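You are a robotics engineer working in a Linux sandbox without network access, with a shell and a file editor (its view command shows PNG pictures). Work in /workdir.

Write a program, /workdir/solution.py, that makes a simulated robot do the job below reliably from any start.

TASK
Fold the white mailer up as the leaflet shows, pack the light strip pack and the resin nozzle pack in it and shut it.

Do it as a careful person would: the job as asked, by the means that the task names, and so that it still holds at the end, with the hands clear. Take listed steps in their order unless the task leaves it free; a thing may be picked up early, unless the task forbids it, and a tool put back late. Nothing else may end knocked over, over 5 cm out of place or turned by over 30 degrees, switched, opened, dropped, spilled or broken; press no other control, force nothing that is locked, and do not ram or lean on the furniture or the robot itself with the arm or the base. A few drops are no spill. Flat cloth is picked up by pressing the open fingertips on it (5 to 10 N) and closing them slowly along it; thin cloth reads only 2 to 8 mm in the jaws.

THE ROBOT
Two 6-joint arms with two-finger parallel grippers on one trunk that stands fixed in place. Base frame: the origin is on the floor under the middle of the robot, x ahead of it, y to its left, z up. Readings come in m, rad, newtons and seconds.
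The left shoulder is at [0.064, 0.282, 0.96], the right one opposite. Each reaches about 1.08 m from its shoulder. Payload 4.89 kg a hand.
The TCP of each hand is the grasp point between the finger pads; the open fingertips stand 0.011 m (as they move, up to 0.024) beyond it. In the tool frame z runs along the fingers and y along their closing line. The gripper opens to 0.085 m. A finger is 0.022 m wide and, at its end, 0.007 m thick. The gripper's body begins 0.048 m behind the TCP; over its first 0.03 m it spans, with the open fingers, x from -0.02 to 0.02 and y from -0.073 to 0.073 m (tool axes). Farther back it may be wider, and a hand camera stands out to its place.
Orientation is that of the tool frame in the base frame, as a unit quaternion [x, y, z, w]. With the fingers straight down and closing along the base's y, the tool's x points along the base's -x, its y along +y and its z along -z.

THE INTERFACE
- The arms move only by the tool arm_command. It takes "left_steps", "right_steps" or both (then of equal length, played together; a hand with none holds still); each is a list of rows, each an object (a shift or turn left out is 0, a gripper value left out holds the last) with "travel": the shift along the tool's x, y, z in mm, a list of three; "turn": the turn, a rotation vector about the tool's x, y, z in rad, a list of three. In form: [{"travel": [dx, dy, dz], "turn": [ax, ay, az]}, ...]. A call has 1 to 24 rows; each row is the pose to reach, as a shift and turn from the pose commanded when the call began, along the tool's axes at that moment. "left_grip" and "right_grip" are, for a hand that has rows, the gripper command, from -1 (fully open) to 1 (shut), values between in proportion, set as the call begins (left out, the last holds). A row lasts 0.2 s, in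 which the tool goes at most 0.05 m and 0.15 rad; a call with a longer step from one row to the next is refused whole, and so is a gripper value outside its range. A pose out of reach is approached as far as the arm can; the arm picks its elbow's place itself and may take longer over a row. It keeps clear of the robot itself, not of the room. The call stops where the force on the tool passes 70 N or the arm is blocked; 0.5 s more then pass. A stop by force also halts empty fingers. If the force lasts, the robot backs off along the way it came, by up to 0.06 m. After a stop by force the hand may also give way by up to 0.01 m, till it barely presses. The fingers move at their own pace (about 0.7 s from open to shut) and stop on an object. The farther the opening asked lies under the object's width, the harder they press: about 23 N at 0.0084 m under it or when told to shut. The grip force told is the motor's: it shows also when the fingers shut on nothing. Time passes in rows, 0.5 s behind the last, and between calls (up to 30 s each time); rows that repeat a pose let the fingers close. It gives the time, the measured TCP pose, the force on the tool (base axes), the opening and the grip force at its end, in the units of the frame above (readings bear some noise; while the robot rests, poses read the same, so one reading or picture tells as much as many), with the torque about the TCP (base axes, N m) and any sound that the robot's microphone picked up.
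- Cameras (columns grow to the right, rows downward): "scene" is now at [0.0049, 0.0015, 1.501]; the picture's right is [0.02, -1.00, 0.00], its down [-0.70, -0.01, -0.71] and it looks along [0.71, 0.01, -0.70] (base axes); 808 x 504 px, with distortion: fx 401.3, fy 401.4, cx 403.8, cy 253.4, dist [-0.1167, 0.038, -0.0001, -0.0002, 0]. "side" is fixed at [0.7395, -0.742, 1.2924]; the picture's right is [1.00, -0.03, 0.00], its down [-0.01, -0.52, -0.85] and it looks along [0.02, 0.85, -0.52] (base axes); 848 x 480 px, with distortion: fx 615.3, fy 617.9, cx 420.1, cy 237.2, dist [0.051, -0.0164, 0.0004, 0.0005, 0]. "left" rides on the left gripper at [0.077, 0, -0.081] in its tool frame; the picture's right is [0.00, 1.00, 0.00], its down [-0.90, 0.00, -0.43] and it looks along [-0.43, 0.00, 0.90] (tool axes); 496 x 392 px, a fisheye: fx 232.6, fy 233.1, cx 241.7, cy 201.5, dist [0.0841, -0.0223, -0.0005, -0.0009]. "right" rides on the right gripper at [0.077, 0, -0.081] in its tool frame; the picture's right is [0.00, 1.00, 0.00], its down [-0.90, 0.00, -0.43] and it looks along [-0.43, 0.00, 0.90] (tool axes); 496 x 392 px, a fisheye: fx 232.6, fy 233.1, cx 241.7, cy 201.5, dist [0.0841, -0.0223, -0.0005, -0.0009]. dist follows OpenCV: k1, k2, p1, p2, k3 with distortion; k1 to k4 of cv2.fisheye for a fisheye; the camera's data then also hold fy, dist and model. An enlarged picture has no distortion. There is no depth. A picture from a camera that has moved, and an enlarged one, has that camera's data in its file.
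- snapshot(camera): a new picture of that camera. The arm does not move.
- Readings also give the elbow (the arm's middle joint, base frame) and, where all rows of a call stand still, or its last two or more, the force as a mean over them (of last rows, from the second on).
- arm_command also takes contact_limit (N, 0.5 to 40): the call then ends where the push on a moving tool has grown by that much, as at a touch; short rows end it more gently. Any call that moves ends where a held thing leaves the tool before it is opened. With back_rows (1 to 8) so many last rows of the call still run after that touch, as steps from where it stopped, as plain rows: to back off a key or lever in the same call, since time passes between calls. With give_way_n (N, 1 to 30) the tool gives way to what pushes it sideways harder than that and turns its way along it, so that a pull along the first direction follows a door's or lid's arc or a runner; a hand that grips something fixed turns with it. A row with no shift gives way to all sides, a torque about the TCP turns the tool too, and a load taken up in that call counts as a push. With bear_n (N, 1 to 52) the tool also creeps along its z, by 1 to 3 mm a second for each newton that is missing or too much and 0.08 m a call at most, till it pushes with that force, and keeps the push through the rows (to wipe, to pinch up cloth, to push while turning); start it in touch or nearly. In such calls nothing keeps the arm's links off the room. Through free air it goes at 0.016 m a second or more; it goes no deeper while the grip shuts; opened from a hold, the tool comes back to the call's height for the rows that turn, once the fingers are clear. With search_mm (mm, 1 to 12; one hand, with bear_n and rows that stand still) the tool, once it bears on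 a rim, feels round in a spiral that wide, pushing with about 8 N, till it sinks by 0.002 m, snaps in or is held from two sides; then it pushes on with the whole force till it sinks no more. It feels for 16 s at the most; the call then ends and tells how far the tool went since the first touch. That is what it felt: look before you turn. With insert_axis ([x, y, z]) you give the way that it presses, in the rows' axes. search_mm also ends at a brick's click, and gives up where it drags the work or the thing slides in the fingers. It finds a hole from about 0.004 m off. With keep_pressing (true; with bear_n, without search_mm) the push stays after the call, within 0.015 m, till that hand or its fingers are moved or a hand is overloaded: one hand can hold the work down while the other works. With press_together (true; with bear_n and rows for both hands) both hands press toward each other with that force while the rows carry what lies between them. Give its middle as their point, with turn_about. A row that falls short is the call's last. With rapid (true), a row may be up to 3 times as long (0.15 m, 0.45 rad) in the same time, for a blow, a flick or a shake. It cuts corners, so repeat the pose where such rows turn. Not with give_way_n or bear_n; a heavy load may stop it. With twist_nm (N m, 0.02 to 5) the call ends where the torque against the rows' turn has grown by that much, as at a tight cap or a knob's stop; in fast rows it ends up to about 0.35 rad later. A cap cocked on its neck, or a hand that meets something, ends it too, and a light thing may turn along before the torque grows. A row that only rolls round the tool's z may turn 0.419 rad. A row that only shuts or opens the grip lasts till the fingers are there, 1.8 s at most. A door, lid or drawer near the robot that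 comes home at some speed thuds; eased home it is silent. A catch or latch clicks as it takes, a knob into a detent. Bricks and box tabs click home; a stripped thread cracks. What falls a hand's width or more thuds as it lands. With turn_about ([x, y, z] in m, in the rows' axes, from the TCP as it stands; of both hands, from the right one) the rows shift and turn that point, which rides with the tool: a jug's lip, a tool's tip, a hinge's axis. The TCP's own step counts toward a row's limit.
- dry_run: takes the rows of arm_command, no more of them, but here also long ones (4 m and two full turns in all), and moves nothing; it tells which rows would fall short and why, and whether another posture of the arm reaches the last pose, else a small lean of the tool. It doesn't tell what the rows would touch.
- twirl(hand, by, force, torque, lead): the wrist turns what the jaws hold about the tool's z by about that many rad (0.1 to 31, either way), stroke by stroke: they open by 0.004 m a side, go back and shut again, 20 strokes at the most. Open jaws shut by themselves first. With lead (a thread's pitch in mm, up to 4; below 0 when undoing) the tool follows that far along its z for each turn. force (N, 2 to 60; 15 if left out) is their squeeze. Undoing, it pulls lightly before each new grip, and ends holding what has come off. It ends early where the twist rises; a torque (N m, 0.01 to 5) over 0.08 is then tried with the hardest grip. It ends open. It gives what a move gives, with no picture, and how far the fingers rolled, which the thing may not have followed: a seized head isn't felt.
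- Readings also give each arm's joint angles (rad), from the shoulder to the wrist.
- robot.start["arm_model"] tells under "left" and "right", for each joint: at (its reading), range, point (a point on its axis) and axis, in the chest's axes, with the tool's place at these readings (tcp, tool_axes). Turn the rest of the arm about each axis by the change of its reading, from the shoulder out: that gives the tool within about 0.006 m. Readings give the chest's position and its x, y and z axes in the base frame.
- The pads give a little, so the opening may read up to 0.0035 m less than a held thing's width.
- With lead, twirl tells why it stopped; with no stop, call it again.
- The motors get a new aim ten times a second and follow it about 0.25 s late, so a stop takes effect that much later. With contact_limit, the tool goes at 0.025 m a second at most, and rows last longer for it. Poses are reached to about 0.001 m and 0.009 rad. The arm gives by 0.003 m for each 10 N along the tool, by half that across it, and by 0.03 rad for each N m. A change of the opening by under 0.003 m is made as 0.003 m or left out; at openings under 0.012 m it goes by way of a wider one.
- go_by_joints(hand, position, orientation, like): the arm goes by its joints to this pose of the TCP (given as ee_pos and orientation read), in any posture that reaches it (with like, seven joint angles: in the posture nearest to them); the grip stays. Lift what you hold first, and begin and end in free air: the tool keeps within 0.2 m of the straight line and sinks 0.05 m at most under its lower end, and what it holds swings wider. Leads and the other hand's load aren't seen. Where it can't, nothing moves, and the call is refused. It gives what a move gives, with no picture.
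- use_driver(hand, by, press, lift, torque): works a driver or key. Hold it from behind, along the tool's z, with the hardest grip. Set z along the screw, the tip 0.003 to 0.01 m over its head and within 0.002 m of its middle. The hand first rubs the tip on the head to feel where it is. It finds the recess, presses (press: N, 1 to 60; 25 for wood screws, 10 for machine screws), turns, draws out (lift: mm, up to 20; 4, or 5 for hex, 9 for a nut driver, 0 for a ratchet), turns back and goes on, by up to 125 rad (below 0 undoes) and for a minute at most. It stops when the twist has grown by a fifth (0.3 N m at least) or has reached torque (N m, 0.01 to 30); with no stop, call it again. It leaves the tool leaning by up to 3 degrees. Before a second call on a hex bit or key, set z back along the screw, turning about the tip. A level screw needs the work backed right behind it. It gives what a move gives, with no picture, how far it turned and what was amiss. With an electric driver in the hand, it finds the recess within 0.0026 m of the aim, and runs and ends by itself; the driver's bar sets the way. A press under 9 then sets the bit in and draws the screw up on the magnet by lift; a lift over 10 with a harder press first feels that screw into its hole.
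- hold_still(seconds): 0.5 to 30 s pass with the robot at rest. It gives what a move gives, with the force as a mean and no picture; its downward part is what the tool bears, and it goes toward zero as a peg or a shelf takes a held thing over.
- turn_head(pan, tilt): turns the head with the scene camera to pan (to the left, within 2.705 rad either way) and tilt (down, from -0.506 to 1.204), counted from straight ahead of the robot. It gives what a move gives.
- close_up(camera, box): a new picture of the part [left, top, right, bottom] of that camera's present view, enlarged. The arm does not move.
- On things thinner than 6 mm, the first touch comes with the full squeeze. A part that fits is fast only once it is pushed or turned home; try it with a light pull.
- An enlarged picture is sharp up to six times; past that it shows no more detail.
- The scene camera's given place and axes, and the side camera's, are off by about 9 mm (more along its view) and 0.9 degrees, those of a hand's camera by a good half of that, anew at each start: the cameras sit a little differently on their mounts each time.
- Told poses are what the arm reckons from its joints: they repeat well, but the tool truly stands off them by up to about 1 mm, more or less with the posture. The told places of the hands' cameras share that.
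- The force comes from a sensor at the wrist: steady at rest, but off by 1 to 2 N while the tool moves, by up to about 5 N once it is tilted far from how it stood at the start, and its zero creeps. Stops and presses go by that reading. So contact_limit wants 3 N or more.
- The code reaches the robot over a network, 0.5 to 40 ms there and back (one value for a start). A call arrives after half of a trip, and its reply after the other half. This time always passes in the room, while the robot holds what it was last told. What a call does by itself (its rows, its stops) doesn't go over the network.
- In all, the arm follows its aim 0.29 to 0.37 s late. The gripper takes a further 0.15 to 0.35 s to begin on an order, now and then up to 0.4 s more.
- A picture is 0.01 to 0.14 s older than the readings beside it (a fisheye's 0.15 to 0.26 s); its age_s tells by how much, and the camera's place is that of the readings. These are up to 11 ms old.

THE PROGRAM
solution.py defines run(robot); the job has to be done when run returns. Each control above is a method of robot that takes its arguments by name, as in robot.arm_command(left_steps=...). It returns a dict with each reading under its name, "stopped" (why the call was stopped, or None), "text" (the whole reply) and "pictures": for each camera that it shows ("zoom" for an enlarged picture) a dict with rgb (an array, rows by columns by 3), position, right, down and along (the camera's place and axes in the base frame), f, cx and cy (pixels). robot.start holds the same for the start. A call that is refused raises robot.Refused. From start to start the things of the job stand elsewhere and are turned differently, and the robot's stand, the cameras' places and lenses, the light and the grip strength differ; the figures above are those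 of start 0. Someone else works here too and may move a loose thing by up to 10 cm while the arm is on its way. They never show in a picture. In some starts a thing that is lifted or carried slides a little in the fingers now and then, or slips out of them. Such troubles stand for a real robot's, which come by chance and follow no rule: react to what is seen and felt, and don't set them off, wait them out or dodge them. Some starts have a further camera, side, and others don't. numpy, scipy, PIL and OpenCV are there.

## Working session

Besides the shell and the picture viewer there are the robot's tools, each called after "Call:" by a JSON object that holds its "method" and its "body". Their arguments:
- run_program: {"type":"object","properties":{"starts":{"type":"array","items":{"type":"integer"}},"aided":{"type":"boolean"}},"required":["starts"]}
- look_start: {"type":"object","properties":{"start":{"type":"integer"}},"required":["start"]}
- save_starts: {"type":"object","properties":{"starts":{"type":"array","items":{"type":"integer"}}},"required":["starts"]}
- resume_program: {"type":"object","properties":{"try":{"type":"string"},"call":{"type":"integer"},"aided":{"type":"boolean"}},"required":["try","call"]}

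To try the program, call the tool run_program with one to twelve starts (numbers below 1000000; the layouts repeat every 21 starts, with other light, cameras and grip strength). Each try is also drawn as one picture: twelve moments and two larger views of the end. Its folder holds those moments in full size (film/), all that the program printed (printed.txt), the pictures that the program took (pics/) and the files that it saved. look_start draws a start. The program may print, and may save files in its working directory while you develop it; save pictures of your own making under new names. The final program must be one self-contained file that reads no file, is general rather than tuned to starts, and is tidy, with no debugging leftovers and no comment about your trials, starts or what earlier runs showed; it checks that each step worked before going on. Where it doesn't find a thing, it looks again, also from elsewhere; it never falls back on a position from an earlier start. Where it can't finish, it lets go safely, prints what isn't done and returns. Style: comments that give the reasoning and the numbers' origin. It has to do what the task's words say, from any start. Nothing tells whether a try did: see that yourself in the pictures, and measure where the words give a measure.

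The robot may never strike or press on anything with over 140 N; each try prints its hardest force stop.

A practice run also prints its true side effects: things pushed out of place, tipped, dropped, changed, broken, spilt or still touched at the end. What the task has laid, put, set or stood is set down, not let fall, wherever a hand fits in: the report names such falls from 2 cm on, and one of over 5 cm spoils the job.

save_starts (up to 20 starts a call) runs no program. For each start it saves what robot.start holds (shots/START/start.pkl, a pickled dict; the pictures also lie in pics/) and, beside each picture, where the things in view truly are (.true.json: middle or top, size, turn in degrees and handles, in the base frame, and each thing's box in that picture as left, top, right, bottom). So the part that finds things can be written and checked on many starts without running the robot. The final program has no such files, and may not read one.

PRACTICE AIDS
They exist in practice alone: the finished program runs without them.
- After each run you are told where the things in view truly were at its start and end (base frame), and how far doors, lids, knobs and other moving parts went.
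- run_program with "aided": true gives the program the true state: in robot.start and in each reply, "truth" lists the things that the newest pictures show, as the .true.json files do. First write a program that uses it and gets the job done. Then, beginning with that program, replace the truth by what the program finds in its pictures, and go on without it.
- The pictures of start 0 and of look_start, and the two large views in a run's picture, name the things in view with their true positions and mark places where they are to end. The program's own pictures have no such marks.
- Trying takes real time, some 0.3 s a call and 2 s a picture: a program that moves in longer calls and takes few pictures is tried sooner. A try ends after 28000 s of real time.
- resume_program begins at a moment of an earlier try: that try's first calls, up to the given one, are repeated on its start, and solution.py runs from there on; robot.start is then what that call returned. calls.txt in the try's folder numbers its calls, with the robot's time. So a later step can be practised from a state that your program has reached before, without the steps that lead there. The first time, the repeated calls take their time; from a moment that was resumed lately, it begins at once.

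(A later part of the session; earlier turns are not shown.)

```bash
cd /workdir && sed -n 300,600p src/d_job.py
```

```text
        choices = list(zip(FLAP_LEANS, FLOOR_HOLDS)) + list(product(FLAP_LEANS, [WALL_HOLD] * self.locked(-side)))
        ways = [[Stage(side, [*under_edge(178, -50, attitude(*lean[0])), under_flap(lean, 60), under_flap(lean, 96),
                              shifted(under_flap(lean, 33), (40, -50, 0))], hold)] for lean, hold in choices]
        # The finger goes under the flap at u = 178, where each degree of skew takes 3 mm of the overhang.
        lean, hold = choices[self.station(ways, skew=1.5)]
        self.hold(-side, hold, 24)
        self.fold(f"{HAND[side]} wall", lift, 93, 43, 100)
        self.let_go(-side, (0, 0, 60), (130, -20, 110))

    def side_wall(self, side):
        wall, top, inner, *ears = (f"{HAND[side]} {name}" for name in ("wall", "top", "inner", "front ear", "back ear"))
        if not self.locked(side):
            self.survey()
            if self.folds[wall] < 38:
                self.raise_side(side)
            holds = [FLOOR_HOLDS[0]] + [WALL_HOLD] * self.locked(-side)
            roll = [shifted(on_flap(39), (30, 0, 15)), *map(on_flap, (39, 90, 135, 180, 225)), held(LOCK_HOLD)]
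            helping = Stage(-side, [held(EAR_TIPS), inside_lid(108), inside_lid(53)], LOCK_HOLD)
            ways = [[Stage(side, roll, hold), helping] for hold in holds]
            self.hold(-side, holds[self.station(ways, carried=[85 * U, -85 * U])], 24)
            self.expect(dict.fromkeys((wall, top, inner), 50))
            self.unsure.update(ENDS)
            self.roll_side(side)
            self.lock(side)
        if self.locked(side):
            self.folds.update(dict.fromkeys((top, inner, *ears), 90))
            self.unsure -= {top, inner}
            self.expect({wall: 90, "front": 88, "back": 86})
            self.survey()
        if not self.locked(side) or self.folds[wall] < 80:
            raise Trouble(f"the {wall} has not locked")

    def roll_side(self, side):
        self.travel(side, shifted(on_flap(39), (30, 0, 15)), 40, height=170)
        self.go(side, on_flap(39), step=20)
        # The free flap pushes back with 10 N at most.
        caught = self.go(side, *map(on_flap, np.r_[39:90:5j, 90:225:13j]), step=7, still=2, contact_limit=16)
        self.fine('rolled', side)  #dev
        if caught:
            raise Trouble("the flap does not roll over the ears")

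    def lock(self, side):
        """The jaws draw the inner wall upright, and the palm presses the top strip till the tabs click."""
        self.clicks_before[side] = self.hands.clicks
        axes = LOCK_HOLD.axes
        # The inner finger keeps its place behind the card while the hand moves to the wall's middle, u = 84.7.
        self.go(side, tips_at((69.6, 18, 20), axes, 40), step=4, still=2)
        self.go(side, tips_at((79, 18, 19), axes, 22), opening=22, step=3, still=2)
        self.go(side, held(LOCK_HOLD, 14), opening=12, step=3, still=4)
        self.go(side, self.here(side, (0, 0, -15)), step=2, contact_limit=6)
        self.fine('touch', side)  #dev
        self.clamp(side)
        self.bear(side, 25, still=14, keep_pressing=True)
        self.fine('bear', side)  #dev
        self.let_go(-side, (0, 0, 60), (130, -20, 110))
        if not self.locked(side) and not self.locked(-side):
            self.square_walls(-side)
        for force in (32, 40, 46):
            if not self.locked(side):
                self.bear(side, 5, opening=13, still=8)
                self.clamp(side)
                self.bear(side, force, still=20, keep_pressing=True)
                self.fine('bear', side)  #dev
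            if not self.locked(side):
                # Tabs that were drawn too far spring back across their slots.
                self.bear(side, force, opening=13, still=20, keep_pressing=True)
                self.fine('open', side)  #dev
        if self.locked(side) and self.folds["lid"] > -5:
            self.lid_back(-side)
        self.unclamp(side)

    def clamp(self, side):
        """The tabs stand over their slots once the jaws read under 10 mm. A harder grip would only brake the press."""
        asked = 8.7
        for _ in range(4):
            self.go(side, opening=asked, still=7)
            if self.locked(side) or self.hands.opening(side) < 10:
                return
            asked -= self.hands.opening(side) - 9.2

    def square_walls(self, side):
        """End walls that lean outward lift their ears' tips, and these keep the top strip from going down.
        The free hand pinches the two tips on its own side and brings them down: that squares both walls."""
        self.travel(side, tips_at(EAR_TIPS.point + 3 * U, EAR_TIPS.axes, 36), 36, height=130)
        self.go(side, held(EAR_TIPS), opening=0, step=2, still=5)
        self.go(side, self.here(side, (0, 0, -17)), step=1, contact_limit=12)
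        self.fine('ears down', -side)  #dev
        self.unclamp(side)
        self.fine('ears off', -side)  #dev

    def unclamp(self, side):
        self.open_jaws(side, 36)
        self.let_go(side)
        point = np.r_[self.here(side)[0][:2], 130]
        self.go(side, (point, IN_BOX), (point + [110, 0, 20], IN_BOX), step=25)

    def lid_back(self, side):
        """Bends the lid till it rests 10 degrees back, clear of the other flap and of the hands over the box."""
        self.travel(side, inside_lid(108), 0, height=170)
        self.expect({"lid": -10})
        self.go(side, *map(inside_lid, np.linspace(108, 53, 7)), step=10, still=10)
        self.log('lid back', side)  #dev
        self.go(side, inside_lid(85), inside_lid(108), shifted(inside_lid(108), (120, -30, 20)))

    # ---- the packs go in side by side

    def packed(self, name):
        """Whether the head sees the pack's colour through the box's mouth; a pack inside fills a tenth of it."""
        mouth = self.box.point([(-76, -50, 61), (76, -50, 61), (76, 50, 61), (-76, 50, 61)])
        camera = self.eyes.zoom(mouth)
        inside = np.zeros(camera.picture["rgb"].shape[:2], "u1")
        cv2.fillConvexPoly(inside, camera.project(mouth).astype("i4"), 1)
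        share = (coloured(camera, name, self.eyes.greys["scene"]) & inside).sum() / inside.sum()
        note('  share', name, round(share, 3))  #dev
        return share > 0.04

    def pack_in(self, name):
        side = self.lead
        # The packs lie on the table's right part: they come in over the box's right wall.
        stops = [tips_at((side * u, -8, z), IN_BOX, 48) for u, z in ((235, 34), (175, 34), (175, 88))]
        self.station([[Stage(side, stops + [tips_at((u, 5, 9), IN_BOX) for u in (-24, 19)], None)]],
                     carried=WHOLE_BOX + [(235, -8, 0)])
        if not self.packed(name):
            second = any(self.packed(other) for other in PACKS if other != name)
            if second:
                self.nudge()
            self.pick(name, self.find_pack(name))
            point, axes = self.here(side)
            # Low over the table, so that a slip does no harm: round the lid's wing, and up only beside the wall.
            self.carry((np.array([side * max(side * point[0], 235), *point[1:]]), axes), *stops[:2])
            self.pack_under_hand(name, self.box.origin[2] + 25)  #dev
            self.look()
            # The linkage is 122 mm wide at the rim's height, the mouth 160: the hand has 20 mm to either side.
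            u = -20 if second else 19
            self.carry(self.here(side, (0, 0, 54)), tips_at((u, -8, 88), IN_BOX, 48), tips_at((u, 3, 84), IN_BOX, 48))
            self.feel_to(side, tips_at((u, 5, 42), IN_BOX, 48), 6)
            self.set_down()
            self.pack_under_hand(name, self.box.origin[2] + CARD)  #dev
            self.go(side, tips_at((235, -8, 110), IN_BOX))
            self.survey()
            if not self.packed(name):
                raise Trouble(f"the {name} is not in the box")
        self.loose.pop(name, None)

    def nudge(self):
        """The open hand fits only into the middle of the box, so the first pack is pushed aside.

        It ends at u = 70, short of where the lid's wing comes down.
        """
        side = self.lead
        self.approach(side, tips_at((-24, -5, 80), IN_BOX), 0, 120)
        if not self.go(side, tips_at((-24, 5, 32), IN_BOX), tips_at((-24, 5, 9), IN_BOX), step=4, contact_limit=5):
            self.go(side, tips_at((10, 5, 9), IN_BOX), step=4, still=2, contact_limit=8)
        self.go(side, self.here(side, (-4, 0, 3)), self.here(side, (-4, 0, 80)), step=15)
        self.go(side, tips_at((235, -8, 110), IN_BOX))
        self.park(side)

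    # ---- picture 6: the lid's wings and its tuck flap

    def hold_tuck(self, side, hold):
        """Pinches the tuck flap, stands the lid upright and presses it on the back wall: that holds lid and box."""
        lid = self.folds["back"] + self.folds["lid"] - 90
        way = [(on_lid(held(hold), angle)[0], hold.axes) for angle in np.linspace(lid, 0, 4)]
        self.approach(side, shifted(way[0], (0, 6, 45)), 70, way[0][0][2] + 45)
        self.feel_to(side, way[0], 6)
        self.pinch(side, "tuck flap")
        self.expect({"lid": -2, "tuck": 4})
        self.go(side, *way, step=8)
        self.bear(side, 12, still=6, keep_pressing=True)
        self.look()

    def wings(self, side):
        def bend(top):
            self.swing(side, on_wing, -40, top, (60, 10, 20), 170)
            self.hands.wait(10)
            self.go(side, *map(on_wing, np.linspace(top, 65, 8)), step=8)
            self.go(side, self.here(side, (70, -10, 20)))

        ways = [[Stage(side, [*map(on_wing, (-40, 0, 90, 160))], hold)] for hold in TUCK_HOLDS]
        self.hold_tuck(-side, TUCK_HOLDS[self.station(ways)])
        # A wing that rests at under 80 degrees would come down on the side wall.
        self.fold(f"{HAND[side]} wing", bend, 152, 80, 165)
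        self.open_jaws(-side, 50)
        self.let_go(-side, (0, 0, 25), (170, -60, 35))
        self.expect({"lid": -5, "tuck": 0})

    def bend_tuck(self, side, top):
        pose = partial(tuck_bent, top)
        self.hold_tuck(side, TUCK_HOLDS[0])
        self.hands.aim[side] = self.hands.pose(side)
        self.expect({"lid": -9, "tuck": top / 2})
        self.go(side, *map(pose, np.linspace(0, top, 12)), step=15)
        self.log('tuck bent', side)  #dev
        self.hands.wait(10)
        self.go(side, *map(pose, np.linspace(top, top - 55, 6)), step=15)
        self.open_jaws(side, 24)
        point, axes = self.here(side)
        self.go(side, (point - 50 * axes[:, 2], axes), step=15)
        self.go(side, self.here(side, (150, 0, 20)))

    # ---- picture 7: shut

    def close(self):
        side = self.lead
        if self.folds["lid"] < 45:
            poses = [(on_lid(held(TUCK_HOLDS[0]), -15)[0], TUCK_HOLDS[0].axes), tuck_bent(100, 50), tuck_bent(100, 100),
                     on_tuck(-8, 15, -8), *map(astride, (8, 38, 68)), on_top(93, 5)]
            sides = side, -side
            side = sides[self.station([[Stage(side, poses, WALL_HOLD)] for side in sides], carried=WHOLE_BOX)]
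            self.hold(-side, WALL_HOLD, 25, height=130)
            # Half a right angle is enough for a fingertip to take the tuck flap from above.
            self.fold("tuck", partial(self.bend_tuck, side), 102, 35, 108)
            self.tuck_in(side)
            self.let_go(-side, (50, 0, 60))
        else:
            self.look()
            self.travel(side, on_top(50, 0), 34)
            self.go(side, on_top(72, 0), on_top(86, 5), step=5)
        # The lid comes to lie on the ears and the front wall at 92 degrees. Held there, its crease sets.
        self.go(side, on_top(93, 5), step=2, contact_limit=15, still=2)
        self.log('lid home', side)  #dev
        self.hands.wait(10)
        self.go(side, self.here(side, (0, 0, 25)), step=5)
        self.go(side, self.here(side, (0, 0, 80)))
        self.park(*HAND)
        self.hands.wait(10)
        self.look()
        if not self.lid_is_down():
            raise Trouble("the lid is not shut")

    def tuck_in(self, side):
        way = [on_tuck(*row) for row in np.linspace((-8, 15, -8), (8, 114, 0), 10)]
        self.travel(side, way[0], 34, height=240)
        self.expect({"lid": 0, "tuck": 55})
        self.go(side, *way, step=6)
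        self.go(side, *map(astride, np.linspace(8, 68, 13)), step=6, still=2)
        self.log('lid 68', side)  #dev
        # At 68 degrees the flap's edge is 10 mm below the rim. The front finger lifts off, the rear one goes on.
        self.go(side, *[on_top(*pair) for pair in np.linspace((68, -30), (72, 0), 5)], step=5, still=2)
        self.go(side, *[on_top(*pair) for pair in np.linspace((72, 0), (86, 5), 4)], step=5, still=2)
        self.folds.update({"lid": 90, "tuck": 90})
        self.unsure.clear()

    def lid_is_down(self):
        """A lid that stands 4 degrees open shows the shaded tuck flap where its own front strip should be."""
        strips = self.box.point([[(u, v, 62) for u in range(-60, 61, 10)] for v in (0, -45)])
        camera = self.eyes.zoom(np.vstack(strips))
        middle, front = np.median(camera.whiteness(camera.project(strips)), axis=1)
        note('  lid', middle, front)  #dev
        return front > 0.88 * middle and not any(map(self.packed, PACKS))

    def steps(self):
        def both(name, step, first):
            return [(name.format(HAND[side]), partial(step, side)) for side in (first, -first)]

        return [("lay the blank at the table's edge", self.lay_out),
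                ("fold the front and back walls", self.end_walls),
                *[(f"fold the {HAND[side]} {end} ear", partial(self.ear, side, end)) for side in HAND for end in ENDS],
                *both("fold and lock the {} wall", self.side_wall, -self.lead),
                *[(f"pack the {name}", partial(self.pack_in, name)) for name in PACKS],
                *both("fold the lid's {} wing", self.wings, RIGHT),
                ("shut the lid", self.close)]


def run(robot):
    """Each step begins by looking and skips what is done, so after a trouble it is simply tried again."""
    job = Job(robot)
    steps, troubles = job.steps(), 0
    steps = job.resumed(steps)  #dev
    while steps:
        name, step = steps[0]
        try:
            job.begins(name)  #dev
            step()
            steps, troubles = steps[1:], 0
        except Trouble as trouble:
            troubles += 1
            print(f"While trying to {name}: {trouble}.")
            job.troubled()  #dev
            job.withdraw()
            if troubles > 3:
                print("Not done:", "; ".join(name for name, _ in steps))
                return
    print("The mailer is folded, packed and shut.")
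```

```bash
cd /workdir && sed -n 280,305p src/c_bench.py; echo ------; cat dev/dry.py; echo ------; cat dev/fake.py; echo -----; cat /tmp/t6.py
```

```text
    # ---- choosing where to work

    def arm_room(self, frame, stages):
        """The least room (mm) that the arms have in these stages of work, with the mailer in this frame."""
        room = []
        for side, poses, hold in stages:
            arms = [arm_shape(side, [frame.pose(pose, side) for pose in poses])]
            if hold:
                arms.append(arm_shape(-side, [frame.pose(held(hold, 20), -side)]))
                room.append((gaps(arms[0][0], arms[1][0]) - BALLS[:, None] - BALLS).min())
            room += [min(self.table.headroom(balls), *stretch, *limits) for balls, stretch, limits in arms]
        return min(room)

    def station(self, ways, skew=None, carried=()):
        """Shifts the mailer till there is room for one of these ways (lists of stages), and tells for which.

        With `skew`, it has to lie at the table's edge, square to within so many degrees.
        The table has to be under its middle, under each hold and under the points `carried`.
        """
        table = self.table

        def rooms(frame):
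            off_mat = table.left - 4 - table.local(frame.point(lying))[:, 1].max()
            for way in ways:
                pressed = [np.multiply(hold.point, (-side, 1, 0)) for side, _, hold in way if hold]
                room = min(off_mat, 5 * (table.inside(frame.point([-7 * V, *pressed, *carried])) - 10))
------
"""dry.py layout... : plays the whole job on the stand-in"""
exec(open('/workdir/dev/fake.py').read())
import time
def play(n, verbose=True):
    job = Fake(LAYOUTS[n]); t0 = time.time()
    for name, step in job.steps():
        job.step = ''.join(w[0] for w in name.split()[:-2]) + ' ' + ' '.join(name.split()[-2:])
        try: step()
        except Trouble as e: job.ev.append('FAIL %s: %s' % (name, e)); break
        job.ev.append('|')
    if verbose: print(n, job.table.front, job.table.left, ' '.join(job.ev), '%.0fs' % (time.time() - t0))
    return job
AB = {v: k for k, v in {n: (n if ' ' not in n else n[0].upper() + {'front ear': 'fe', 'back ear': 'be', 'wing': 'wing', 'wall': 'out', 'top': 'top', 'inner': 'in'}[n.split(' ', 1)[1]]) for n in PANELS}.items()}
def grips(job, lim=8):
    """gripper against card, table, packs and the other gripper, in free moves"""
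    W = {}; T = job.table
    def put(k, v): W[k] = min(W.get(k, (1e9,)), v)
    for r in job.hands.rec:
        F = geo.frames({k: r[4].get(v, 0) for k, v in AB.items()}); free = re.search('travel|park|let_go|carry|unclamp|feel_to|pack:$|pick|set_down', r[0])
        for s in r[5]:
            X, N = clouds(r, s); L = r[3].local(X); loc = r[3].local_pose(r[1][s], s)[0].round().astype(int).tolist()
            if free and np.abs(L[:, :2]).max(1).min() < 300:
                for n in geo.PAN:
                    if n == 'base' or n[1:] in ('out', 'top', 'in', 'fe', 'be') and 'lock' in r[0] or n[1:] in ('out', 'top', 'in') and r[4][AB[n[0] + 'out']] < 5: continue
                    d = geo.panel_dist(n, F, L); i = d.argmin(); put((r[0], 'card'), (round(d[i]), n, HAND[s][0], str(N[i]), loc))
            P = T.local(X); d = box_dist(P, (T.front, T.right, -40), (T.front + 700, 2000, 0)); d[np.char.startswith(N, 'pad') | np.char.startswith(N, 'back')] += 10
            i = d.argmin(); put((r[0], 'table'), (round(d[i]), HAND[s][0], str(N[i]), loc))
            if not re.search('pick|carry|set_down|pack:$', r[0]):
                for f in r[6].values():
                    d = box_dist(f.local(X), (-24, -42, 0), (24, 42, 17)); i = d.argmin(); put((r[0], 'pack'), (round(d[i]), HAND[s][0], str(N[i]), loc))
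        if np.linalg.norm(r[1][RIGHT][0] - r[1][LEFT][0]) < 400:
            (A, NA), (B, NB) = clouds(r, RIGHT), clouds(r, LEFT); d, i = cKDTree(A).query(B, distance_upper_bound=60); k = d.argmin()
            if np.isfinite(d[k]): put((r[0], 'hands'), (round(d[k]), str(NA[i[k]]), str(NB[k])))
    for k, v in W.items():
        if v[0] < lim and not (k[1] == 'card' and re.search('wall:.*(hold|let_go|unclamp)|set_down|wing:let_go|lid:.*hold|crease_back/let_go', k[0]) and v[0] > -2 and np.abs(v[-1][:2]).max() < 101) and not (k[1] == 'pack' and 'clear_packs' in k[0]): print('     ', k, v)
def explain(job, frame, stages):
    """the tightest margins, by name"""
    out = []; T = job.table
    for k, (side, poses, hold) in enumerate(stages):
        arms = {side: arm_shape(side, [frame.pose(p, side) for p in poses])}
        if hold:
            arms[-side] = arm_shape(-side, [frame.pose(held(hold, 20), -side)])
            g = gaps(arms[side][0], arms[-side][0]) - BALLS[:, None] - BALLS; i = np.unravel_index(g.argmin(), g.shape)
            out.append((g.min(), f'st{k} arms pose{i[0]} {i[1] // 8},{i[2] // 8}'))
        for s, (balls, stretch, limits) in arms.items():
            x, y, z = np.moveaxis(T.local(balls), -1, 0)
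            G = dict(table=np.maximum(T.front - x, z), leaflet=np.maximum(T.back - x, z - 300) - 10, counter=np.maximum(y - T.right + 185, z - 135) - 45, bottle=np.maximum(y - T.right + 270, z - 330) - 10, stand=np.maximum(balls[..., 0] - 160, balls[..., 2] - 800))
            for n, g in G.items():
                g = g - BALLS; i = np.unravel_index(g.argmin(), g.shape); out.append((g.min(), f'st{k} {HAND[s][0]} {n} pose{i[0]} link{i[1] // 8}'))
            out += [(stretch.min(), f'st{k} {HAND[s][0]} far pose{stretch.argmin()}'), (limits.min(), f'st{k} {HAND[s][0]} limit pose{limits.argmin()}')]
    return ['%.0f %s' % o for o in sorted(out)[:3]]
if __name__ == '__main__':
    for a in sys.argv[1:]:
        if a.isdigit():
            job = play(int(a))
            if '-g' in sys.argv: grips(job)
            if '-c' in sys.argv: report(check(job.hands.rec, job.turn, job.table.front, job.table.left), room=15, arms=10)
------
"""Kinematic stand-in: plays the job's moves with ideal folds; gives poses for clearance and reach checks."""
import sys, pickle, re
sys.path.insert(0, '/workdir/dev')
import numpy as np, geo
src = ''.join(open(f'/workdir/src/{n}.py').read() for n in ('a_core', 'b_vision', 'c_bench', 'd_job'))
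src = '\n'.join(l for l in src.split('\n') if not l.endswith('#dev'))
exec(compile(src, 'job', 'exec'))
START = pickle.load(open('/workdir/shots/0/start.pkl', 'rb'))
MODEL = START['arm_model']
def fk(side, q):
    m = MODEL[HAND[side]]; o, A, P, AX = np.array([0, 0, 960.]), np.eye(3), [], []
    for a, at, p, ax in zip(q, m['at'], m['point'], m['axis']):
        p = np.array(p) * 1000; P.append(o + A @ p); AX.append(A @ ax)
        S = turn(ax, np.degrees(a - at)); o, A = o + A @ (p - S @ p), A @ S
    return o + A @ (np.array(m['tcp']) * 1000), A @ np.array(m['tool_axes']).T, np.array(P), np.array(AX)
def ik(side, pose, q):
    lo, hi = np.array(MODEL[HAND[side]]['range']).T
    for _ in range(30):
        p, R, P, AX = fk(side, q)
        e = np.r_[pose[0] - p, 300 * rotvec(pose[1] @ R.T)]
        if np.linalg.norm(e) < 0.3: break
        J = np.vstack([np.cross(AX, p - P).T, 300 * AX.T])
        d = np.linalg.solve(J.T @ J + 100 * np.eye(7), J.T @ e)
        q = np.clip(q + d * min(1, 0.3 / np.abs(d).max()), lo, hi)
    return q, np.linalg.norm(e)
def links(side, q):
    """capsules (a, b, r, name) of the arm"""
    p, R, P, AX = fk(side, q); ax = AX[1] * side   # toward the inside
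    w2 = P[6] - 100 * R[:, 2]
    return [(P[1], P[3] + 138 * ax, 58, 'upper'), (P[3] - 55 * ax, P[3] + 200 * ax, 60, 'elbow'), (P[3], P[4], 42, 'fore'), (P[4] - 45 * ax, P[5], 42, 'w1'),
            (P[5] + 0.5 * (P[5] - w2), w2, 42, 'w2'), (w2 - 50 * R[:, 2], P[6], 42, 'w3')]
class FakeHands(Hands):
    def __init__(s, job):
        s.job = job; s.clicks = 0; s.carrying = False; s.rec = []; s.w = {RIGHT: 85, LEFT: 85}; s.at = {}
        s.reply = {'time_s': 0}
    def pose(s, side): return s.at[side]
    def opening(s, side): return max(s.w[side], 2)
    def force(s, side): return np.zeros(3)
    def read(s, side, name): return 4
    def wait(s, t): pass
    def call(s, rows, openings, options):
        import traceback
        tag = s.job.step + ':' + '/'.join([f.name for f in traceback.extract_stack() if f.filename == 'job' and f.name not in ('move', 'go', 'fold')][1:4])
        s.w.update(openings); s.reply = {'time_s': 0}
        for i in range(len(next(iter(rows.values())))):
            for side in rows: s.at[side] = s.aim[side] = rows[side][i]
            if not s.rec or any(np.linalg.norm(s.rec[-1][1][k][0] - s.at[k][0]) + 100 * np.abs(s.rec[-1][1][k][1] - s.at[k][1]).max() > 0.5 for k in HAND) or s.rec[-1][2] != s.w:
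                s.rec.append((tag, dict(s.at), dict(s.w), s.job.box, dict(s.job.folds), list(rows), dict(s.job.packs)))
LAYOUTS = pickle.load(open('/workdir/dev/layouts.pkl', 'rb'))
LAYOUTS[20] = dict(box=(836, 41, -42), packs=dict(zip(PACKS, ((701, -288, 0), (833, -247, 0)))), table=dict(front=640, left=337, right=-343, back=1106), turn=45)
class Fake(Job):
    def __init__(s, lay):
        s.hands = FakeHands(s); s.folds = dict.fromkeys(list(PANELS)[1:], 0.0); s.unsure = set(); s.clicks_before = {}; s.inside = []; s.surveyed = None; s.ev = []; s.step = ''
        s.turn = lay.get('turn', 0); s.lead = LEFT if s.turn > 18 else RIGHT; s.loose = {}
        t = s.table = Table.__new__(Table); Frame.__init__(t, 730 * Z, s.turn)
        for k in ('front', 'left', 'right', 'back'): setattr(t, k, lay['table'][k])
        s.box = Frame(t.point((*lay['box'][:2], 0)), lay['box'][2] + s.turn)
        s.packs = {k: Frame(t.point((*v[:2], 0)), v[2] + s.turn) for k, v in lay['packs'].items()}
        for h in HAND: s.hands.at[h] = (SHOULDER[h] + turn(Z, s.turn / 2) @ [550, 60 * h, 60], turn(Z, -90) @ attitude())
        s.hands.aim = dict(s.hands.at)
    def look(s, *a): s.unsure = set()
    def calibrate(s):
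        side = s.lead; over = s.facing(side, s.box.point(BLANK_MIDDLE))
        for place, axes in (((100, -50, 170), attitude(out=15, back=-15, spin=80)), ((-70, -50, 180), attitude(back=-15, spin=-80)), ((0, -90, 170), attitude(back=-15))):
            s.travel(side, s.box.local_pose(over.pose((np.array(place), axes), side), side), 85, 0)
        s.park(side)
    def lay_out(s):
        s.park(*HAND); s.calibrate(); s.end_wall_station(); s.calibrate()
    def check_place(s, *a, **k): pass
    def where(s, f): return '(%d,%d,%d)' % (s.table.local(f.origin)[0] - s.table.front, s.table.local(f.origin)[1], wrap(f.yaw - s.table.yaw + 90))
    def station(s, ways, skew=None, carried=()):
        k = super().station(ways, skew, carried); s.ev.append('%s#%d:%d' % (s.where(s.box), k, s.arm_room(s.box, ways[k])))
        if '-x' in sys.argv: print(s.step, s.ev[-1], explain(s, s.box, ways[k]))
        return k
    def drag(s, way): s.ev.append('d'); super().drag(way)
    def slide(s, goal): s.ev.append('s'); super().slide(goal)
    def press(s, side, force, depth=18):
        p, R = s.here(side); tip = (p + R @ [0, 0, tip_depth(s.hands.w[side])])[2]
        s.go(side, s.here(side, (0, 0, -min(depth, tip - (4 if tip < 40 else 62)))))
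    def square_walls(s, side):
        super().square_walls(side); s.hands.clicks += 2
    def clamp(s, side):
        s.hands.w[side] = 9
        if s.locked(-side): s.hands.clicks += 2
    def lid_is_down(s): return True
    def packed(s, name): return name in s.inside
    def pack_under_hand(s, name, *a): return s.packs[name]
    def find_pack(s, name): return s.packs[name]
    def pick(s, name, pack): s.held = name; super().pick(name, pack)
    def short_of(s, *a): return 0
    def set_down(s):
        p, R = s.hands.aim[s.lead]; super().set_down(); q = p + R @ [0, 0, 18]
        if np.abs(s.box.local(q)[:2]).max() < 50: s.inside.append(s.held); del s.packs[s.held]
        else: s.packs[s.held] = Frame([*q[:2], 730], np.degrees(np.arctan2(R[1, 0], R[0, 0])) + 90); s.ev.append(s.held[0].upper() + s.where(s.packs[s.held]))
def clouds(r, side):
    C, N = geo.grip_cloud(r[2][side]); p, R = r[1][side]
    return p + C @ R.T, N
def box_dist(X, lo, hi):
    d = np.maximum(np.array(lo) - X, X - np.array(hi))
    return np.linalg.norm(np.maximum(d, 0), axis=-1) + np.minimum(d.max(-1), 0)
def room_dist(X, f, m):
    return {'counter': box_dist(X, (-2000, -3000, 0), (f + 130, m - 866, 865)), 'table': box_dist(X, (f, m - 680, 690), (f + 700, m + 900, 730)),
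            'bottle': box_dist(X, (f - 263, m - 1020, 865), (f - 197, m - 954, 1060)), 'polish': box_dist(X, (f + 60, m + 330, 730), (f + 330, m + 600, 805)),
            'leaflet': box_dist(X, (f + 480, m - 470, 730), (f + 700, m + 600, 1030))}
def solve(side, pose, q=None):
    if q is not None:
        q2, e = ik(side, pose, q)
        return q2, e
    q = np.array(MODEL[HAND[side]]['at']); a = fk(side, q)[:2]
    for t in np.linspace(0, 1, 15): q, e = ik(side, between(a, pose, t), q)
    return q, e
def check(rec, yaw, f, m, every=2):
    """per tag: worst reach miss, room clearance, arm-arm clearance. yaw: the room's turn in the robot's frame"""
    W = turn(Z, yaw); q = {s: None for s in HAND}; out = {}; last = {}; caps = {}
    for r in rec[::every]:
        o = out.setdefault(r[0], {'miss': (0,), 'room': (1e9,), 'arms': (1e9,), 'j': []})
        for s in HAND:
            if s in last and np.allclose(last[s][0], r[1][s][0]) and np.allclose(last[s][1], r[1][s][1]): continue
            last[s] = r[1][s]
            q[s], e = solve(s, r[1][s], q[s])
            loc = lambda s: r[3].local_pose(r[1][s], s)[0].round().astype(int).tolist()
            o['miss'] = max(o['miss'], (round(float(e)), HAND[s][0], round(float(np.degrees(q[s][3]))), round(float(np.degrees(q[s][6]))), loc(s)))
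            o['j'].append((s, q[s]))
            L = links(s, q[s]); X = np.vstack([np.linspace(a, b, 10) for a, b, _, _ in L]) @ W; R = np.repeat([l[2] for l in L], 10); N = np.repeat([l[3] for l in L], 10)
            caps[s] = X, R, N
            for k, d in room_dist(X, f, m).items():
                i = (d - R).argmin(); o['room'] = min(o['room'], (round(float((d - R)[i])), HAND[s][0], k, str(N[i]), loc(s)))
        for s in HAND:
            C, CN = clouds(r, s); C, CN = C[::3], CN[::3]
            for t in HAND:
                X, R, N = caps[t]; X, R, N = (X[:10], R[:10], N[:10]) if t == s else (X[:30], R[:30], N[:30])
                D = np.linalg.norm(C[:, None] - X @ W.T, axis=2) - R; i, j = np.unravel_index(D.argmin(), D.shape)
                o['cam'] = min(o.get('cam', (1e9,)), (round(float(D[i, j])), HAND[s][0], str(CN[i]), HAND[t][0], str(N[j]), loc(s)))
        (A, RA, NA), (B, RB, NB) = caps[RIGHT], caps[LEFT]
        D = np.linalg.norm(A[:, None] - B, axis=2) - RA[:, None] - RB; i, j = np.unravel_index(D.argmin(), D.shape)
        o['arms'] = min(o['arms'], (round(float(D[i, j])), str(NA[i]), str(NB[j]), loc(RIGHT), loc(LEFT)))
    return out
def report(out, room=40, arms=25):
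    for k, o in out.items():
        el = [np.degrees(q[3]) for s, q in o['j']] or [90]
        t = [f"MISS {o['miss']}" * (o['miss'][0] > 1), f"room {o['room']}" * (o['room'][0] < room), f"arms {o['arms']}" * (o['arms'][0] < arms), f"cam {o['cam']}" * (o['cam'][0] < 45), f'elbow {min(el):.0f}' * int(min(el) < 15), f'elbow {max(el):.0f}' * int(max(el) > 159)]
        if any(t): print('  ', k, ' '.join(x for x in t if x))
-----
exec(open('/workdir/dev/fake.py').read())
import collections
B,NEG=pickle.load(open('/tmp/bound.pkl','rb'))
print(collections.Counter((b[0],b[1]) for b in B), len(NEG))
d=lambda X,Y: np.linalg.norm(np.atleast_2d(X)[:,None]-np.atleast_2d(Y),axis=2).min()
def parts(side,p):
    b=arm_shape(side,[p])[0][0]; L=lambda k: np.linspace(b[8*k],b[8*k+7],20)
    return dict(col=np.linspace(SHOULDER[side],SHOULDER[side]-150*Z,9), sh=np.linspace(SHOULDER[side],b[0],9), up=L(0), el=L(1), fore=L(2), w1=L(3), w2=L(4), hand=L(5), cam=p[0]+p[1]@[80,0,-95], tip=p[0]+np.linspace([0,0,-90],[0,0,15],9)@p[1].T)
def feats(side,p,other,own):
    A=parts(side,p); O=A if own else parts(-side,other)
    return {(a,o):d(A[a],O[o]) for a in (('w1','w2','hand','cam','tip') if own else ('fore','w1','w2','hand','cam','tip')) for o in (('col','sh','up') if own else O)}
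for own in (True,False):
    neg=[feats(*n,own) for n in NEG if (n[0]==LEFT)==own]
    lo={k:min(f[k] for f in neg) for k in neg[0]}
    pos=[feats(b[0],b[2],b[3],own) for b in B if ('body' in b[1] and b[0]==LEFT if own else 'other' in b[1])]
    G=collections.defaultdict(list)
    for f in pos:
        k=min(f,key=lambda k:f[k]-lo[k]); G[k].append(round(f[k]))
    for k,v in G.items(): print(k,'free down to',round(lo[k]),'hit at',sorted(v))
```

```bash
cd /workdir && cat /tmp/t5.py; echo -----; cat dev/xp.py; echo ----; cat dev/aid.py | head -150; cat dev/build.py
```

```text
exec(open('/workdir/dev/fake.py').read())
import collections
D=pickle.load(open('/workdir/runs/079_start41/probe.pkl','rb'))
B=[];NEG=[]
print(collections.Counter((d[0],re.search(r'\(row \d+: ([^;]*)',d[4]).group(1) if 'row ' in d[4] and '(row' in d[4] else d[4][:30]) for d in D))
for side,poses,other,w,t in D:
    m=re.search(r'\(row (\d+): ([^;]*); short by ([\d.]+) m and ([\d.]+)',t)
    if not m:
        if 'every' in t: NEG+=[(side,p,other) for p in poses[4:]]
        continue
    k=int(m.group(1))-1
    if k<5: continue
    NEG+=[(side,p,other) for p in poses[4:k]]
    a,b=poses[k-1],poses[k]; L=np.linalg.norm(b[0]-a[0]); s=float(m.group(3))*1000
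    B.append((side,m.group(2),(b[0]-unit(b[0]-a[0])*min(s,L),b[1]),other))
pickle.dump((B,NEG),open('/tmp/bound.pkl','wb'))
for side,why,p,other in B:
    if 'body' in why and side==LEFT:
        balls,st,lim=arm_shape(side,[p]); balls=balls[0]
        cam=p[0]+p[1]@[80,0,-95]
        up=np.linspace(balls[0],balls[7],20); d=lambda X,Y: np.linalg.norm(np.atleast_2d(X)[:,None]-np.atleast_2d(Y),axis=2).min()
        print('lim %4.0f'%lim[0],'z',p[0][2].round(),'r %3.0f'%np.linalg.norm(from_shoulder(side,p[0])),'| upper: w1 %3.0f w2 %3.0f hand %3.0f cam %3.0f'%(d(balls[24:32],up),d(balls[32:40],up),d(balls[40:],up),d(cam,up)),
          '| sh: w1 %3.0f w2 %3.0f hand %3.0f cam %3.0f'%tuple(d(X,np.linspace(SHOULDER[side],SHOULDER[side]-150*Z,9)) for X in (balls[24:32],balls[32:40],balls[40:],cam)), '| xmin %3.0f'%balls[24:,0].min(), (p[1][:,2]).round(1))
-----
def run(robot):
    p = Proxy(robot); job = Job(p); H = job.hands; job.park(*HAND)
    rng = np.random.default_rng(1); out = []
    def probe(side, poses):
        o, A = H.aim[side]
        rows = [{"travel": (A.T @ (q - o)).tolist(), "turn": rotvec(A.T @ r).tolist()} for q, r in poses]
        try: r = robot.dry_run(**{f"{HAND[side]}_steps": rows}); t = r['text']
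        except robot.Refused as e: t = 'REFUSED %s' % e
        out.append((side, poses, H.pose(-side), H.opening(side), t))
        pickle.dump(out, open('probe.pkl', 'wb'))
    atts = [attitude(back=-7, spin=90), attitude(back=-15), attitude(back=-25), attitude(back=-38), attitude(out=10, spin=90), attitude(out=28, spin=90), attitude(out=32, spin=90), LOW, attitude(), attitude(out=55, back=-38), attitude(out=65), attitude(out=45, back=12), attitude(out=15, back=-15), attitude(out=58, back=22), attitude(back=-25, spin=90)]
    # own body
    for k in range(150):
        A = atts[k % len(atts)]; yaw = -45 + rng.uniform(-45, 15)
        b = rng.uniform(-15, 50); d = np.array([*cos_sin(b), 0]); z = rng.choice([720, 760, 800, 850, 930])
        R = Frame((0, 0, 0), yaw).pose((np.zeros(3), A), LEFT)[1]
        far = np.r_[SHOULDER[LEFT][:2], z] + 620 * d
        way = [job.box.pose(q, LEFT) for q in job.across(LEFT, job.here(LEFT), job.box.local_pose((far, R), LEFT))]
        probe(LEFT, way + [(far - s * d, R) for s in np.linspace(60, 440, 20)])
    # other arm
    for fr, hold in ((Frame((402, 537, 730), -45), BACK_HOLD), (Frame((411, 527, 730), -75), FLAP_HOLDS[0]), (Frame((402, 537, 730), -45), FLAP_HOLDS[2]), (Frame((470, 450, 730), -75), WALL_HOLD)):
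        job.box = fr; pose = held(hold, 0)
        with suppress(Trouble): job.travel(LEFT, (np.r_[pose[0][:2], max(pose[0][2], 60)], pose[1]), 40)
        for k in range(60):
            A = atts[k % len(atts)]; R = fr.pose((np.zeros(3), A), RIGHT)[1]
            end = np.array([rng.uniform(180, 380), rng.uniform(400, 520), rng.choice([720, 760, 830, 900, 950])]); d = np.array([*cos_sin(rng.uniform(-90, -20)), 0])
            far = end + 300 * d
            way = [job.box.pose(q, RIGHT) for q in job.across(RIGHT, job.here(RIGHT), job.box.local_pose((far, R), RIGHT))]
            probe(RIGHT, way + [(far - s * d, R) for s in np.linspace(15, 300, 20)])
    pickle.dump(out, open('probe.pkl', 'wb'))
----


# ================================ development hooks ================================
import pickle, time
np.set_printoptions(precision=1, suppress=True, linewidth=200)
RESUME = []
QUIET = False
SHORT = {'front wall': 'front', 'back wall': 'back', 'lid': 'lid', 'tuck flap': 'tuck'}
for s_ in ('right ', 'left '):
    for a_, b_ in (('front ear', 'front ear'), ('back ear', 'back ear'), ('lid wing', 'wing'), ('outer wall', 'wall'), ('wall top', 'top'), ('inner wall', 'inner')):
        SHORT[s_ + a_] = s_ + b_
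def ab(n): return n if ' ' not in n else n[0].upper() + {'front ear': 'fe', 'back ear': 'be', 'wing': 'wing', 'wall': 'out', 'top': 'top', 'inner': 'in'}[n.split(' ', 1)[1]]
def t_angles(T): return {SHORT[t['name'][13:]]: t['now'] for t in T if 'now' in t and t['name'][13:] in SHORT}
def t_thing(T, name='white mailer'):
    for t in T:
        if t['name'] == name: return t
ARM_MODEL = {'left': {'at': [-0.03421, 0.32201, 0.0, 1.42384, 1.74411, 1.56765, -0.03264], 'range': [[-2.96706, 2.96706], [-1.65806, 1.95477], [0.0, 0.0], [0.03491, 2.86234], [-1.15192, 4.76475], [-2.96706, 2.96706], [-3.05433, 3.05433]], 'point': [[0.06, 0.42, 0.0], [0.0647, 0.2821, 0.0], [0.0647, 0.2821, 0.0], [0.1947, 0.4176, 0.4031], [0.5805, 0.4308, 0.3348], [0.5848, 0.3038, 0.3348], [0.6846, 0.3069, 0.2346]], 'axis': [[0.0, 0.0, -1.0], [-0.0341, 0.9994, 0.0], [0.0, 0.0, 0.0], [-0.0341, 0.9994, 0.0], [0.0341, -0.9994, 0.0], [0.9994, 0.0341, -0.0019], [0.0018, 0.0032, 1.0]], 'slides': [False, False, False, False, False, False, False], 'tcp': [0.6843, 0.3065, 0.0926], 'tool_axes': [[-1.0, -0.0015, 0.0018], [-0.0015, 1.0, -0.0032], [-0.0018, -0.0032, -1.0]]}, 'right': {'at': [-0.12095, 0.29339, 0.0, 1.65667, 1.94883, 1.57149, -0.1206], 'range': [[-2.96706, 2.96706], [-1.65806, 1.95477], [0.0, 0.0], [0.03491, 2.86234], [-1.15192, 4.76475], [-2.96706, 2.96706], [-3.05433, 3.05433]], 'point': [[0.06, -0.42, 0.0], [0.0766, -0.283, 0.0], [0.0766, -0.283, 0.0], [0.1828, -0.4279, 0.4068], [0.5443, -0.4718, 0.2617], [0.5597, -0.3457, 0.2617], [0.6588, -0.3579, 0.1616]], 'axis': [[0.0, 0.0, 1.0], [0.1206, 0.9927, 0.0], [0.0, 0.0, 0.0], [0.1206, 0.9927, 0.0], [-0.1206, -0.9927, 0.0], [-0.9927, 0.1206, 0.0012], [-0.0013, -0.0006, -1.0]], 'slides': [False, False, False, False, False, False, False], 'tcp': [0.6586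, -0.3579, 0.0195], 'tool_axes': [[-1.0, 0.0004, 0.0013], [0.0004, 1.0, -0.0006], [-0.0013, -0.0006, -1.0]]}}
class Proxy:
    def __init__(s, r): s.r = r; s.start = {'arm_model': ARM_MODEL, **r.start}; s.Refused = r.Refused; s.n = 0; s.T = r.start.get('truth', []); s.t0 = time.time()
    def __getattr__(s, k):
        f = getattr(s.r, k)
        def g(**a):
            s.n += 1; r = f(**a)
            if k in ('snapshot', 'close_up'): s.T = r.get('truth', [])
            return r
        return g
def note(*a):
    with open('full.log', 'a') as f: print(*a, file=f)
def keep(kind, **d):
    with open('data.pkl', 'ab') as f: pickle.dump((kind, d), f)
def slim(p):
    p = {k: v for k, v in p.items() if k != 'white'}
    p['rgb'] = cv2.imencode('.png', p['rgb'])[1]
    if 'hands' in p: p['hands'] = cv2.imencode('.png', p['hands'])[1]
    return p
def truth_text(self, box):
    T = self.hands.robot.T; m = t_thing(T); A = t_angles(T)
    d = '' if m is None else ' box %s %.0f t%s' % (box.local(np.array(m['centre']) * 1000).round().astype(int), wrap(m['yaw'] - box.yaw), m['tilt'])
    old = getattr(self, 'old', {}); ch = {k: v for k, v in A.items() if abs(v - old.get(k, 0)) >= 1.5}
    self.old = {**old, **ch}
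    return d + ' ' + ' '.join(f'{ab(k)}={v:.0f}' for k, v in ch.items())
def _log(self, tag, side=RIGHT):
    H = self.hands; p, R = self.box.local_pose(H.pose(side), side); w = H.opening(side)
    F = self.box.axes.T @ H.force(side) * [side, 1, 1]
    if not QUIET: self.eyes.zoom(self.box.point([(-200, -110, 0), (200, 110, 220)]))
    note(f"  {tag}: #{H.robot.n} t={H.reply['time_s']:.0f}", (p + R @ [0, 0, tip_depth(w)]).round().astype(int), 'F', F.round().astype(int), 'w%.0f' % w + ('' if QUIET else truth_text(self, self.box)))
def _seen(self, camera, creases, box, folds, share):
    T = self.hands.robot.T; A = t_angles(T)
    keep('look', n=self.hands.robot.n, pic=slim(camera.picture), error=self.eyes.errors['scene'], box=(self.box.origin, self.box.yaw), folds=dict(self.folds), creases=creases, truth=T)
    err = ' '.join(f'{ab(k)}:{folds[k]:.0f}/{A.get(k, np.nan):.0f}' for k in folds if k in creases or abs(folds[k] - A.get(k, folds[k])) > 5)
    note(f'  look #{self.hands.robot.n} {share:.2f} moved', self.box.local(box.origin)[:2].round().astype(int), '%.1f' % (box.yaw - self.box.yaw), '|' + truth_text(self, box), '|', err)
def _calibrated(self, pictures, first, x, scenes):
    keep('cal', pics=[slim(p) for p in pictures], first=slim(first.picture), x=x, truth=self.hands.robot.T)
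    note('  calibrated', x[:4], np.round(x[4:], 2).tolist(), ['%.2f' % (a / max(b, 1)) for a, b in (agreement(*p) for p in scenes(x))], truth_text(self, Frame(x[:3], x[3])))
def _pack_seen(self, camera, name, height, found):
    t = t_thing(self.hands.robot.T, name); H = self.hands
    keep('pack', n=H.robot.n, pic=slim(camera.picture), error=self.eyes.errors[HAND[self.lead]], name=name, height=height, grey=self.eyes.greys[HAND[self.lead]], truth=t, pose=H.pose(self.lead))
    s = '' if t is None else 'true %s %.0f t%s' % (self.box.local(np.array(t['centre']) * 1000).round(), wrap(t['yaw'] - self.box.yaw - 90, 180), t['tilt'])
    note(f'  {name} #{H.robot.n}', s, ['%.1f %s %.0f' % (m, self.box.local(f.origin)[:2], wrap(f.yaw - self.box.yaw, 180)) for m, f in found[:2]])
def _begins(self, name):
    H = self.hands; e = self.eyes
    st = dict(name=name, time=H.reply['time_s'], n=H.robot.n, box=(self.box.origin, self.box.yaw), folds=self.folds, unsure=self.unsure, table=self.table and vars(self.table), errors=e.errors, greys=e.greys,
              wide=e.wide and {**{k: v for k, v in e.wide.items() if k != 'white'}, 'rgb': e.wide['rgb'].shape}, aim=H.aim, clicks=(H.clicks, self.clicks_before), old=getattr(self, 'old', {}),
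              turn=self.turn, lead=self.lead, loose={k: (f.origin, f.yaw) for k, f in self.loose.items()})
    pickle.dump(st, open('state_%d.pkl' % H.robot.n, 'wb'))
    note(f"== {name} #{H.robot.n} t={H.reply['time_s']:.0f} real {time.time() - H.robot.t0:.0f}", st['table'] and {k: round(float(v), 1) for k, v in st['table'].items() if np.ndim(v) == 0} if 'front and' in name else '')
def _resumed(self, steps):
    if not RESUME: return steps
    st = min(map(pickle.loads, RESUME), key=lambda st: sum(np.linalg.norm(st['aim'][s][0] - self.hands.pose(s)[0]) for s in HAND) + abs(st.get('time', self.hands.reply['time_s']) - self.hands.reply['time_s']))
    self.hands.robot.n = st['n']; self.box = Frame(*st['box']); self.folds = st['folds']; self.unsure = st.get('unsure', set()); self.old = st['old']
    self.hands.clicks, self.clicks_before = st.get('clicks', (0, {}))
    if st['table']: self.table = Table.__new__(Table); vars(self.table).update(st['table'])
    self.turn, self.lead, self.loose = st['turn'], st['lead'], {k: Frame(*f) for k, f in st['loose'].items()}
    e = self.eyes; e.errors = st['errors']; e.greys = st['greys']; e.wide = st['wide'] and {**st['wide'], 'rgb': np.zeros(st['wide']['rgb'], 'u1')}; self.hands.aim = st['aim']
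    steps = self.steps()
    return steps[[n for n, _ in steps].index(st['name']):]
def _troubled(self):
    import traceback, sys
    note('TROUBLE', sys.exc_info()[1], [f'{f.name}:{f.lineno}' for f in traceback.extract_tb(sys.exc_info()[2])][1:])
    if self.eyes.wide: self.log('trouble')
    self.count = getattr(self, 'count', 0) + 1
    if self.count > MAX_TROUBLES: raise SystemExit
MAX_TROUBLES = 1
def setup(robot):
    p = Proxy(robot); job = Job(p); job.resumed(job.steps()); H = job.hands
    H.aim = {s: H.pose(s) for s in HAND}
    return p, job, H
def true_box(job):
    job.eyes.zoom(job.box.point([(-200, -110, 0), (200, 110, 220)])); m = t_thing(job.hands.robot.T)
    job.box = Frame([m['centre'][0]*1000, m['centre'][1]*1000, 730], m['yaw'])
def fine(job, tag, side):
    H = job.hands; p, R = job.box.local_pose(H.pose(side), side); w = H.opening(side)
    F = job.box.axes.T @ H.force(side) * [side, 1, 1]
    job.eyes.zoom(job.box.point([(-200, -110, 0), (200, 110, 220)])); A = t_angles(H.robot.T)
    o, t, i = (A.get(f'{HAND[side]} {n}', np.nan) for n in ('wall', 'top', 'inner'))
    tab = np.array([88.2, 1.4]) + 58.9 * np.array(cos_sin(o)) + 7 * np.array(cos_sin(o + t)) + 59.2 * np.array(cos_sin(o + t + i))
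    note(f"  {tag}: #{H.robot.n}", (p + R @ [0, 0, tip_depth(w)]).round(1), 'F', F.round().astype(int), 'w%.1f g%.1f' % (w, H.read(side, 'grip_force')), 'out %.1f top %.1f in %.1f' % (o, t, i), 'tab', tab.round(1),
         'fe %.0f be %.0f front %.1f back %.1f' % tuple(A.get(k, np.nan) for k in (f'{HAND[side]} front ear', f'{HAND[side]} back ear', 'front', 'back')))
Bench.fine = fine
Bench.log = _log; Bench.seen = _seen; Bench.calibrated = _calibrated; Bench.pack_seen = _pack_seen; Bench.begins = _begins; Bench.resumed = _resumed; Bench.troubled = _troubled
Bench.touched = lambda self, p, w: note('  felt %.1f w%.0f' % ((p[0] + p[1] @ [0, 0, tip_depth(w)])[2] - CARD, w))
_call = Hands.call
def _logged_call(self, rows, openings, options):
    why = _call(self, rows, openings, options)
    heard = re.findall('heard:.*', self.reply['text'])
    if heard: note('    #%d' % self.robot.n, heard)
    with open('calls.log', 'a') as f:
        extra = [l for l in self.reply['text'].split('\n') if not re.match(r'(left_|right_|time_s|chest|head|truth|(left|right) joints allow)', l)]
        f.write('#%d t=%.1f %s n=%d %s %s e=%s F=%s | %s\n' % (self.robot.n, self.reply['time_s'], list(rows), len(next(iter(rows.values()))), openings, {k: v for k, v in options.items() if k != 'insert_axis'},
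                [(self.pose(s)[0] - self.aim[s][0]).round(1).tolist() for s in rows], [self.force(s).round().tolist() for s in HAND], ' '.join(extra)[:400]))
    return why
Hands.call = _logged_call
_run = run
def run(robot):
    p = Proxy(robot)
    try: _run(p)
    except SystemExit: pass
    note('END #%d real %.0f' % (p.n, time.time() - p.t0))
"""build.py final | dev [NAME=VALUE ...] [state.pkl] [extra.py]"""
import sys,glob
src=''.join(open(f).read() for f in sorted(glob.glob('/workdir/src/*.py')))
if sys.argv[1]=='final': src=''.join(l for l in src.splitlines(True) if not l.rstrip().endswith('#dev'))
else:
    src+=open('/workdir/dev/aid.py').read()
    for a in sys.argv[2:]:
        if a.endswith('.pkl'): src+='RESUME.append(%r)\n'%open(a,'rb').read()
        elif a.endswith('.py'): src+=open('/workdir/dev/'+a).read()
        else: src+=a+'\n'
open('/workdir/solution.py','w').write(src)
compile(src,'solution.py','exec')
```

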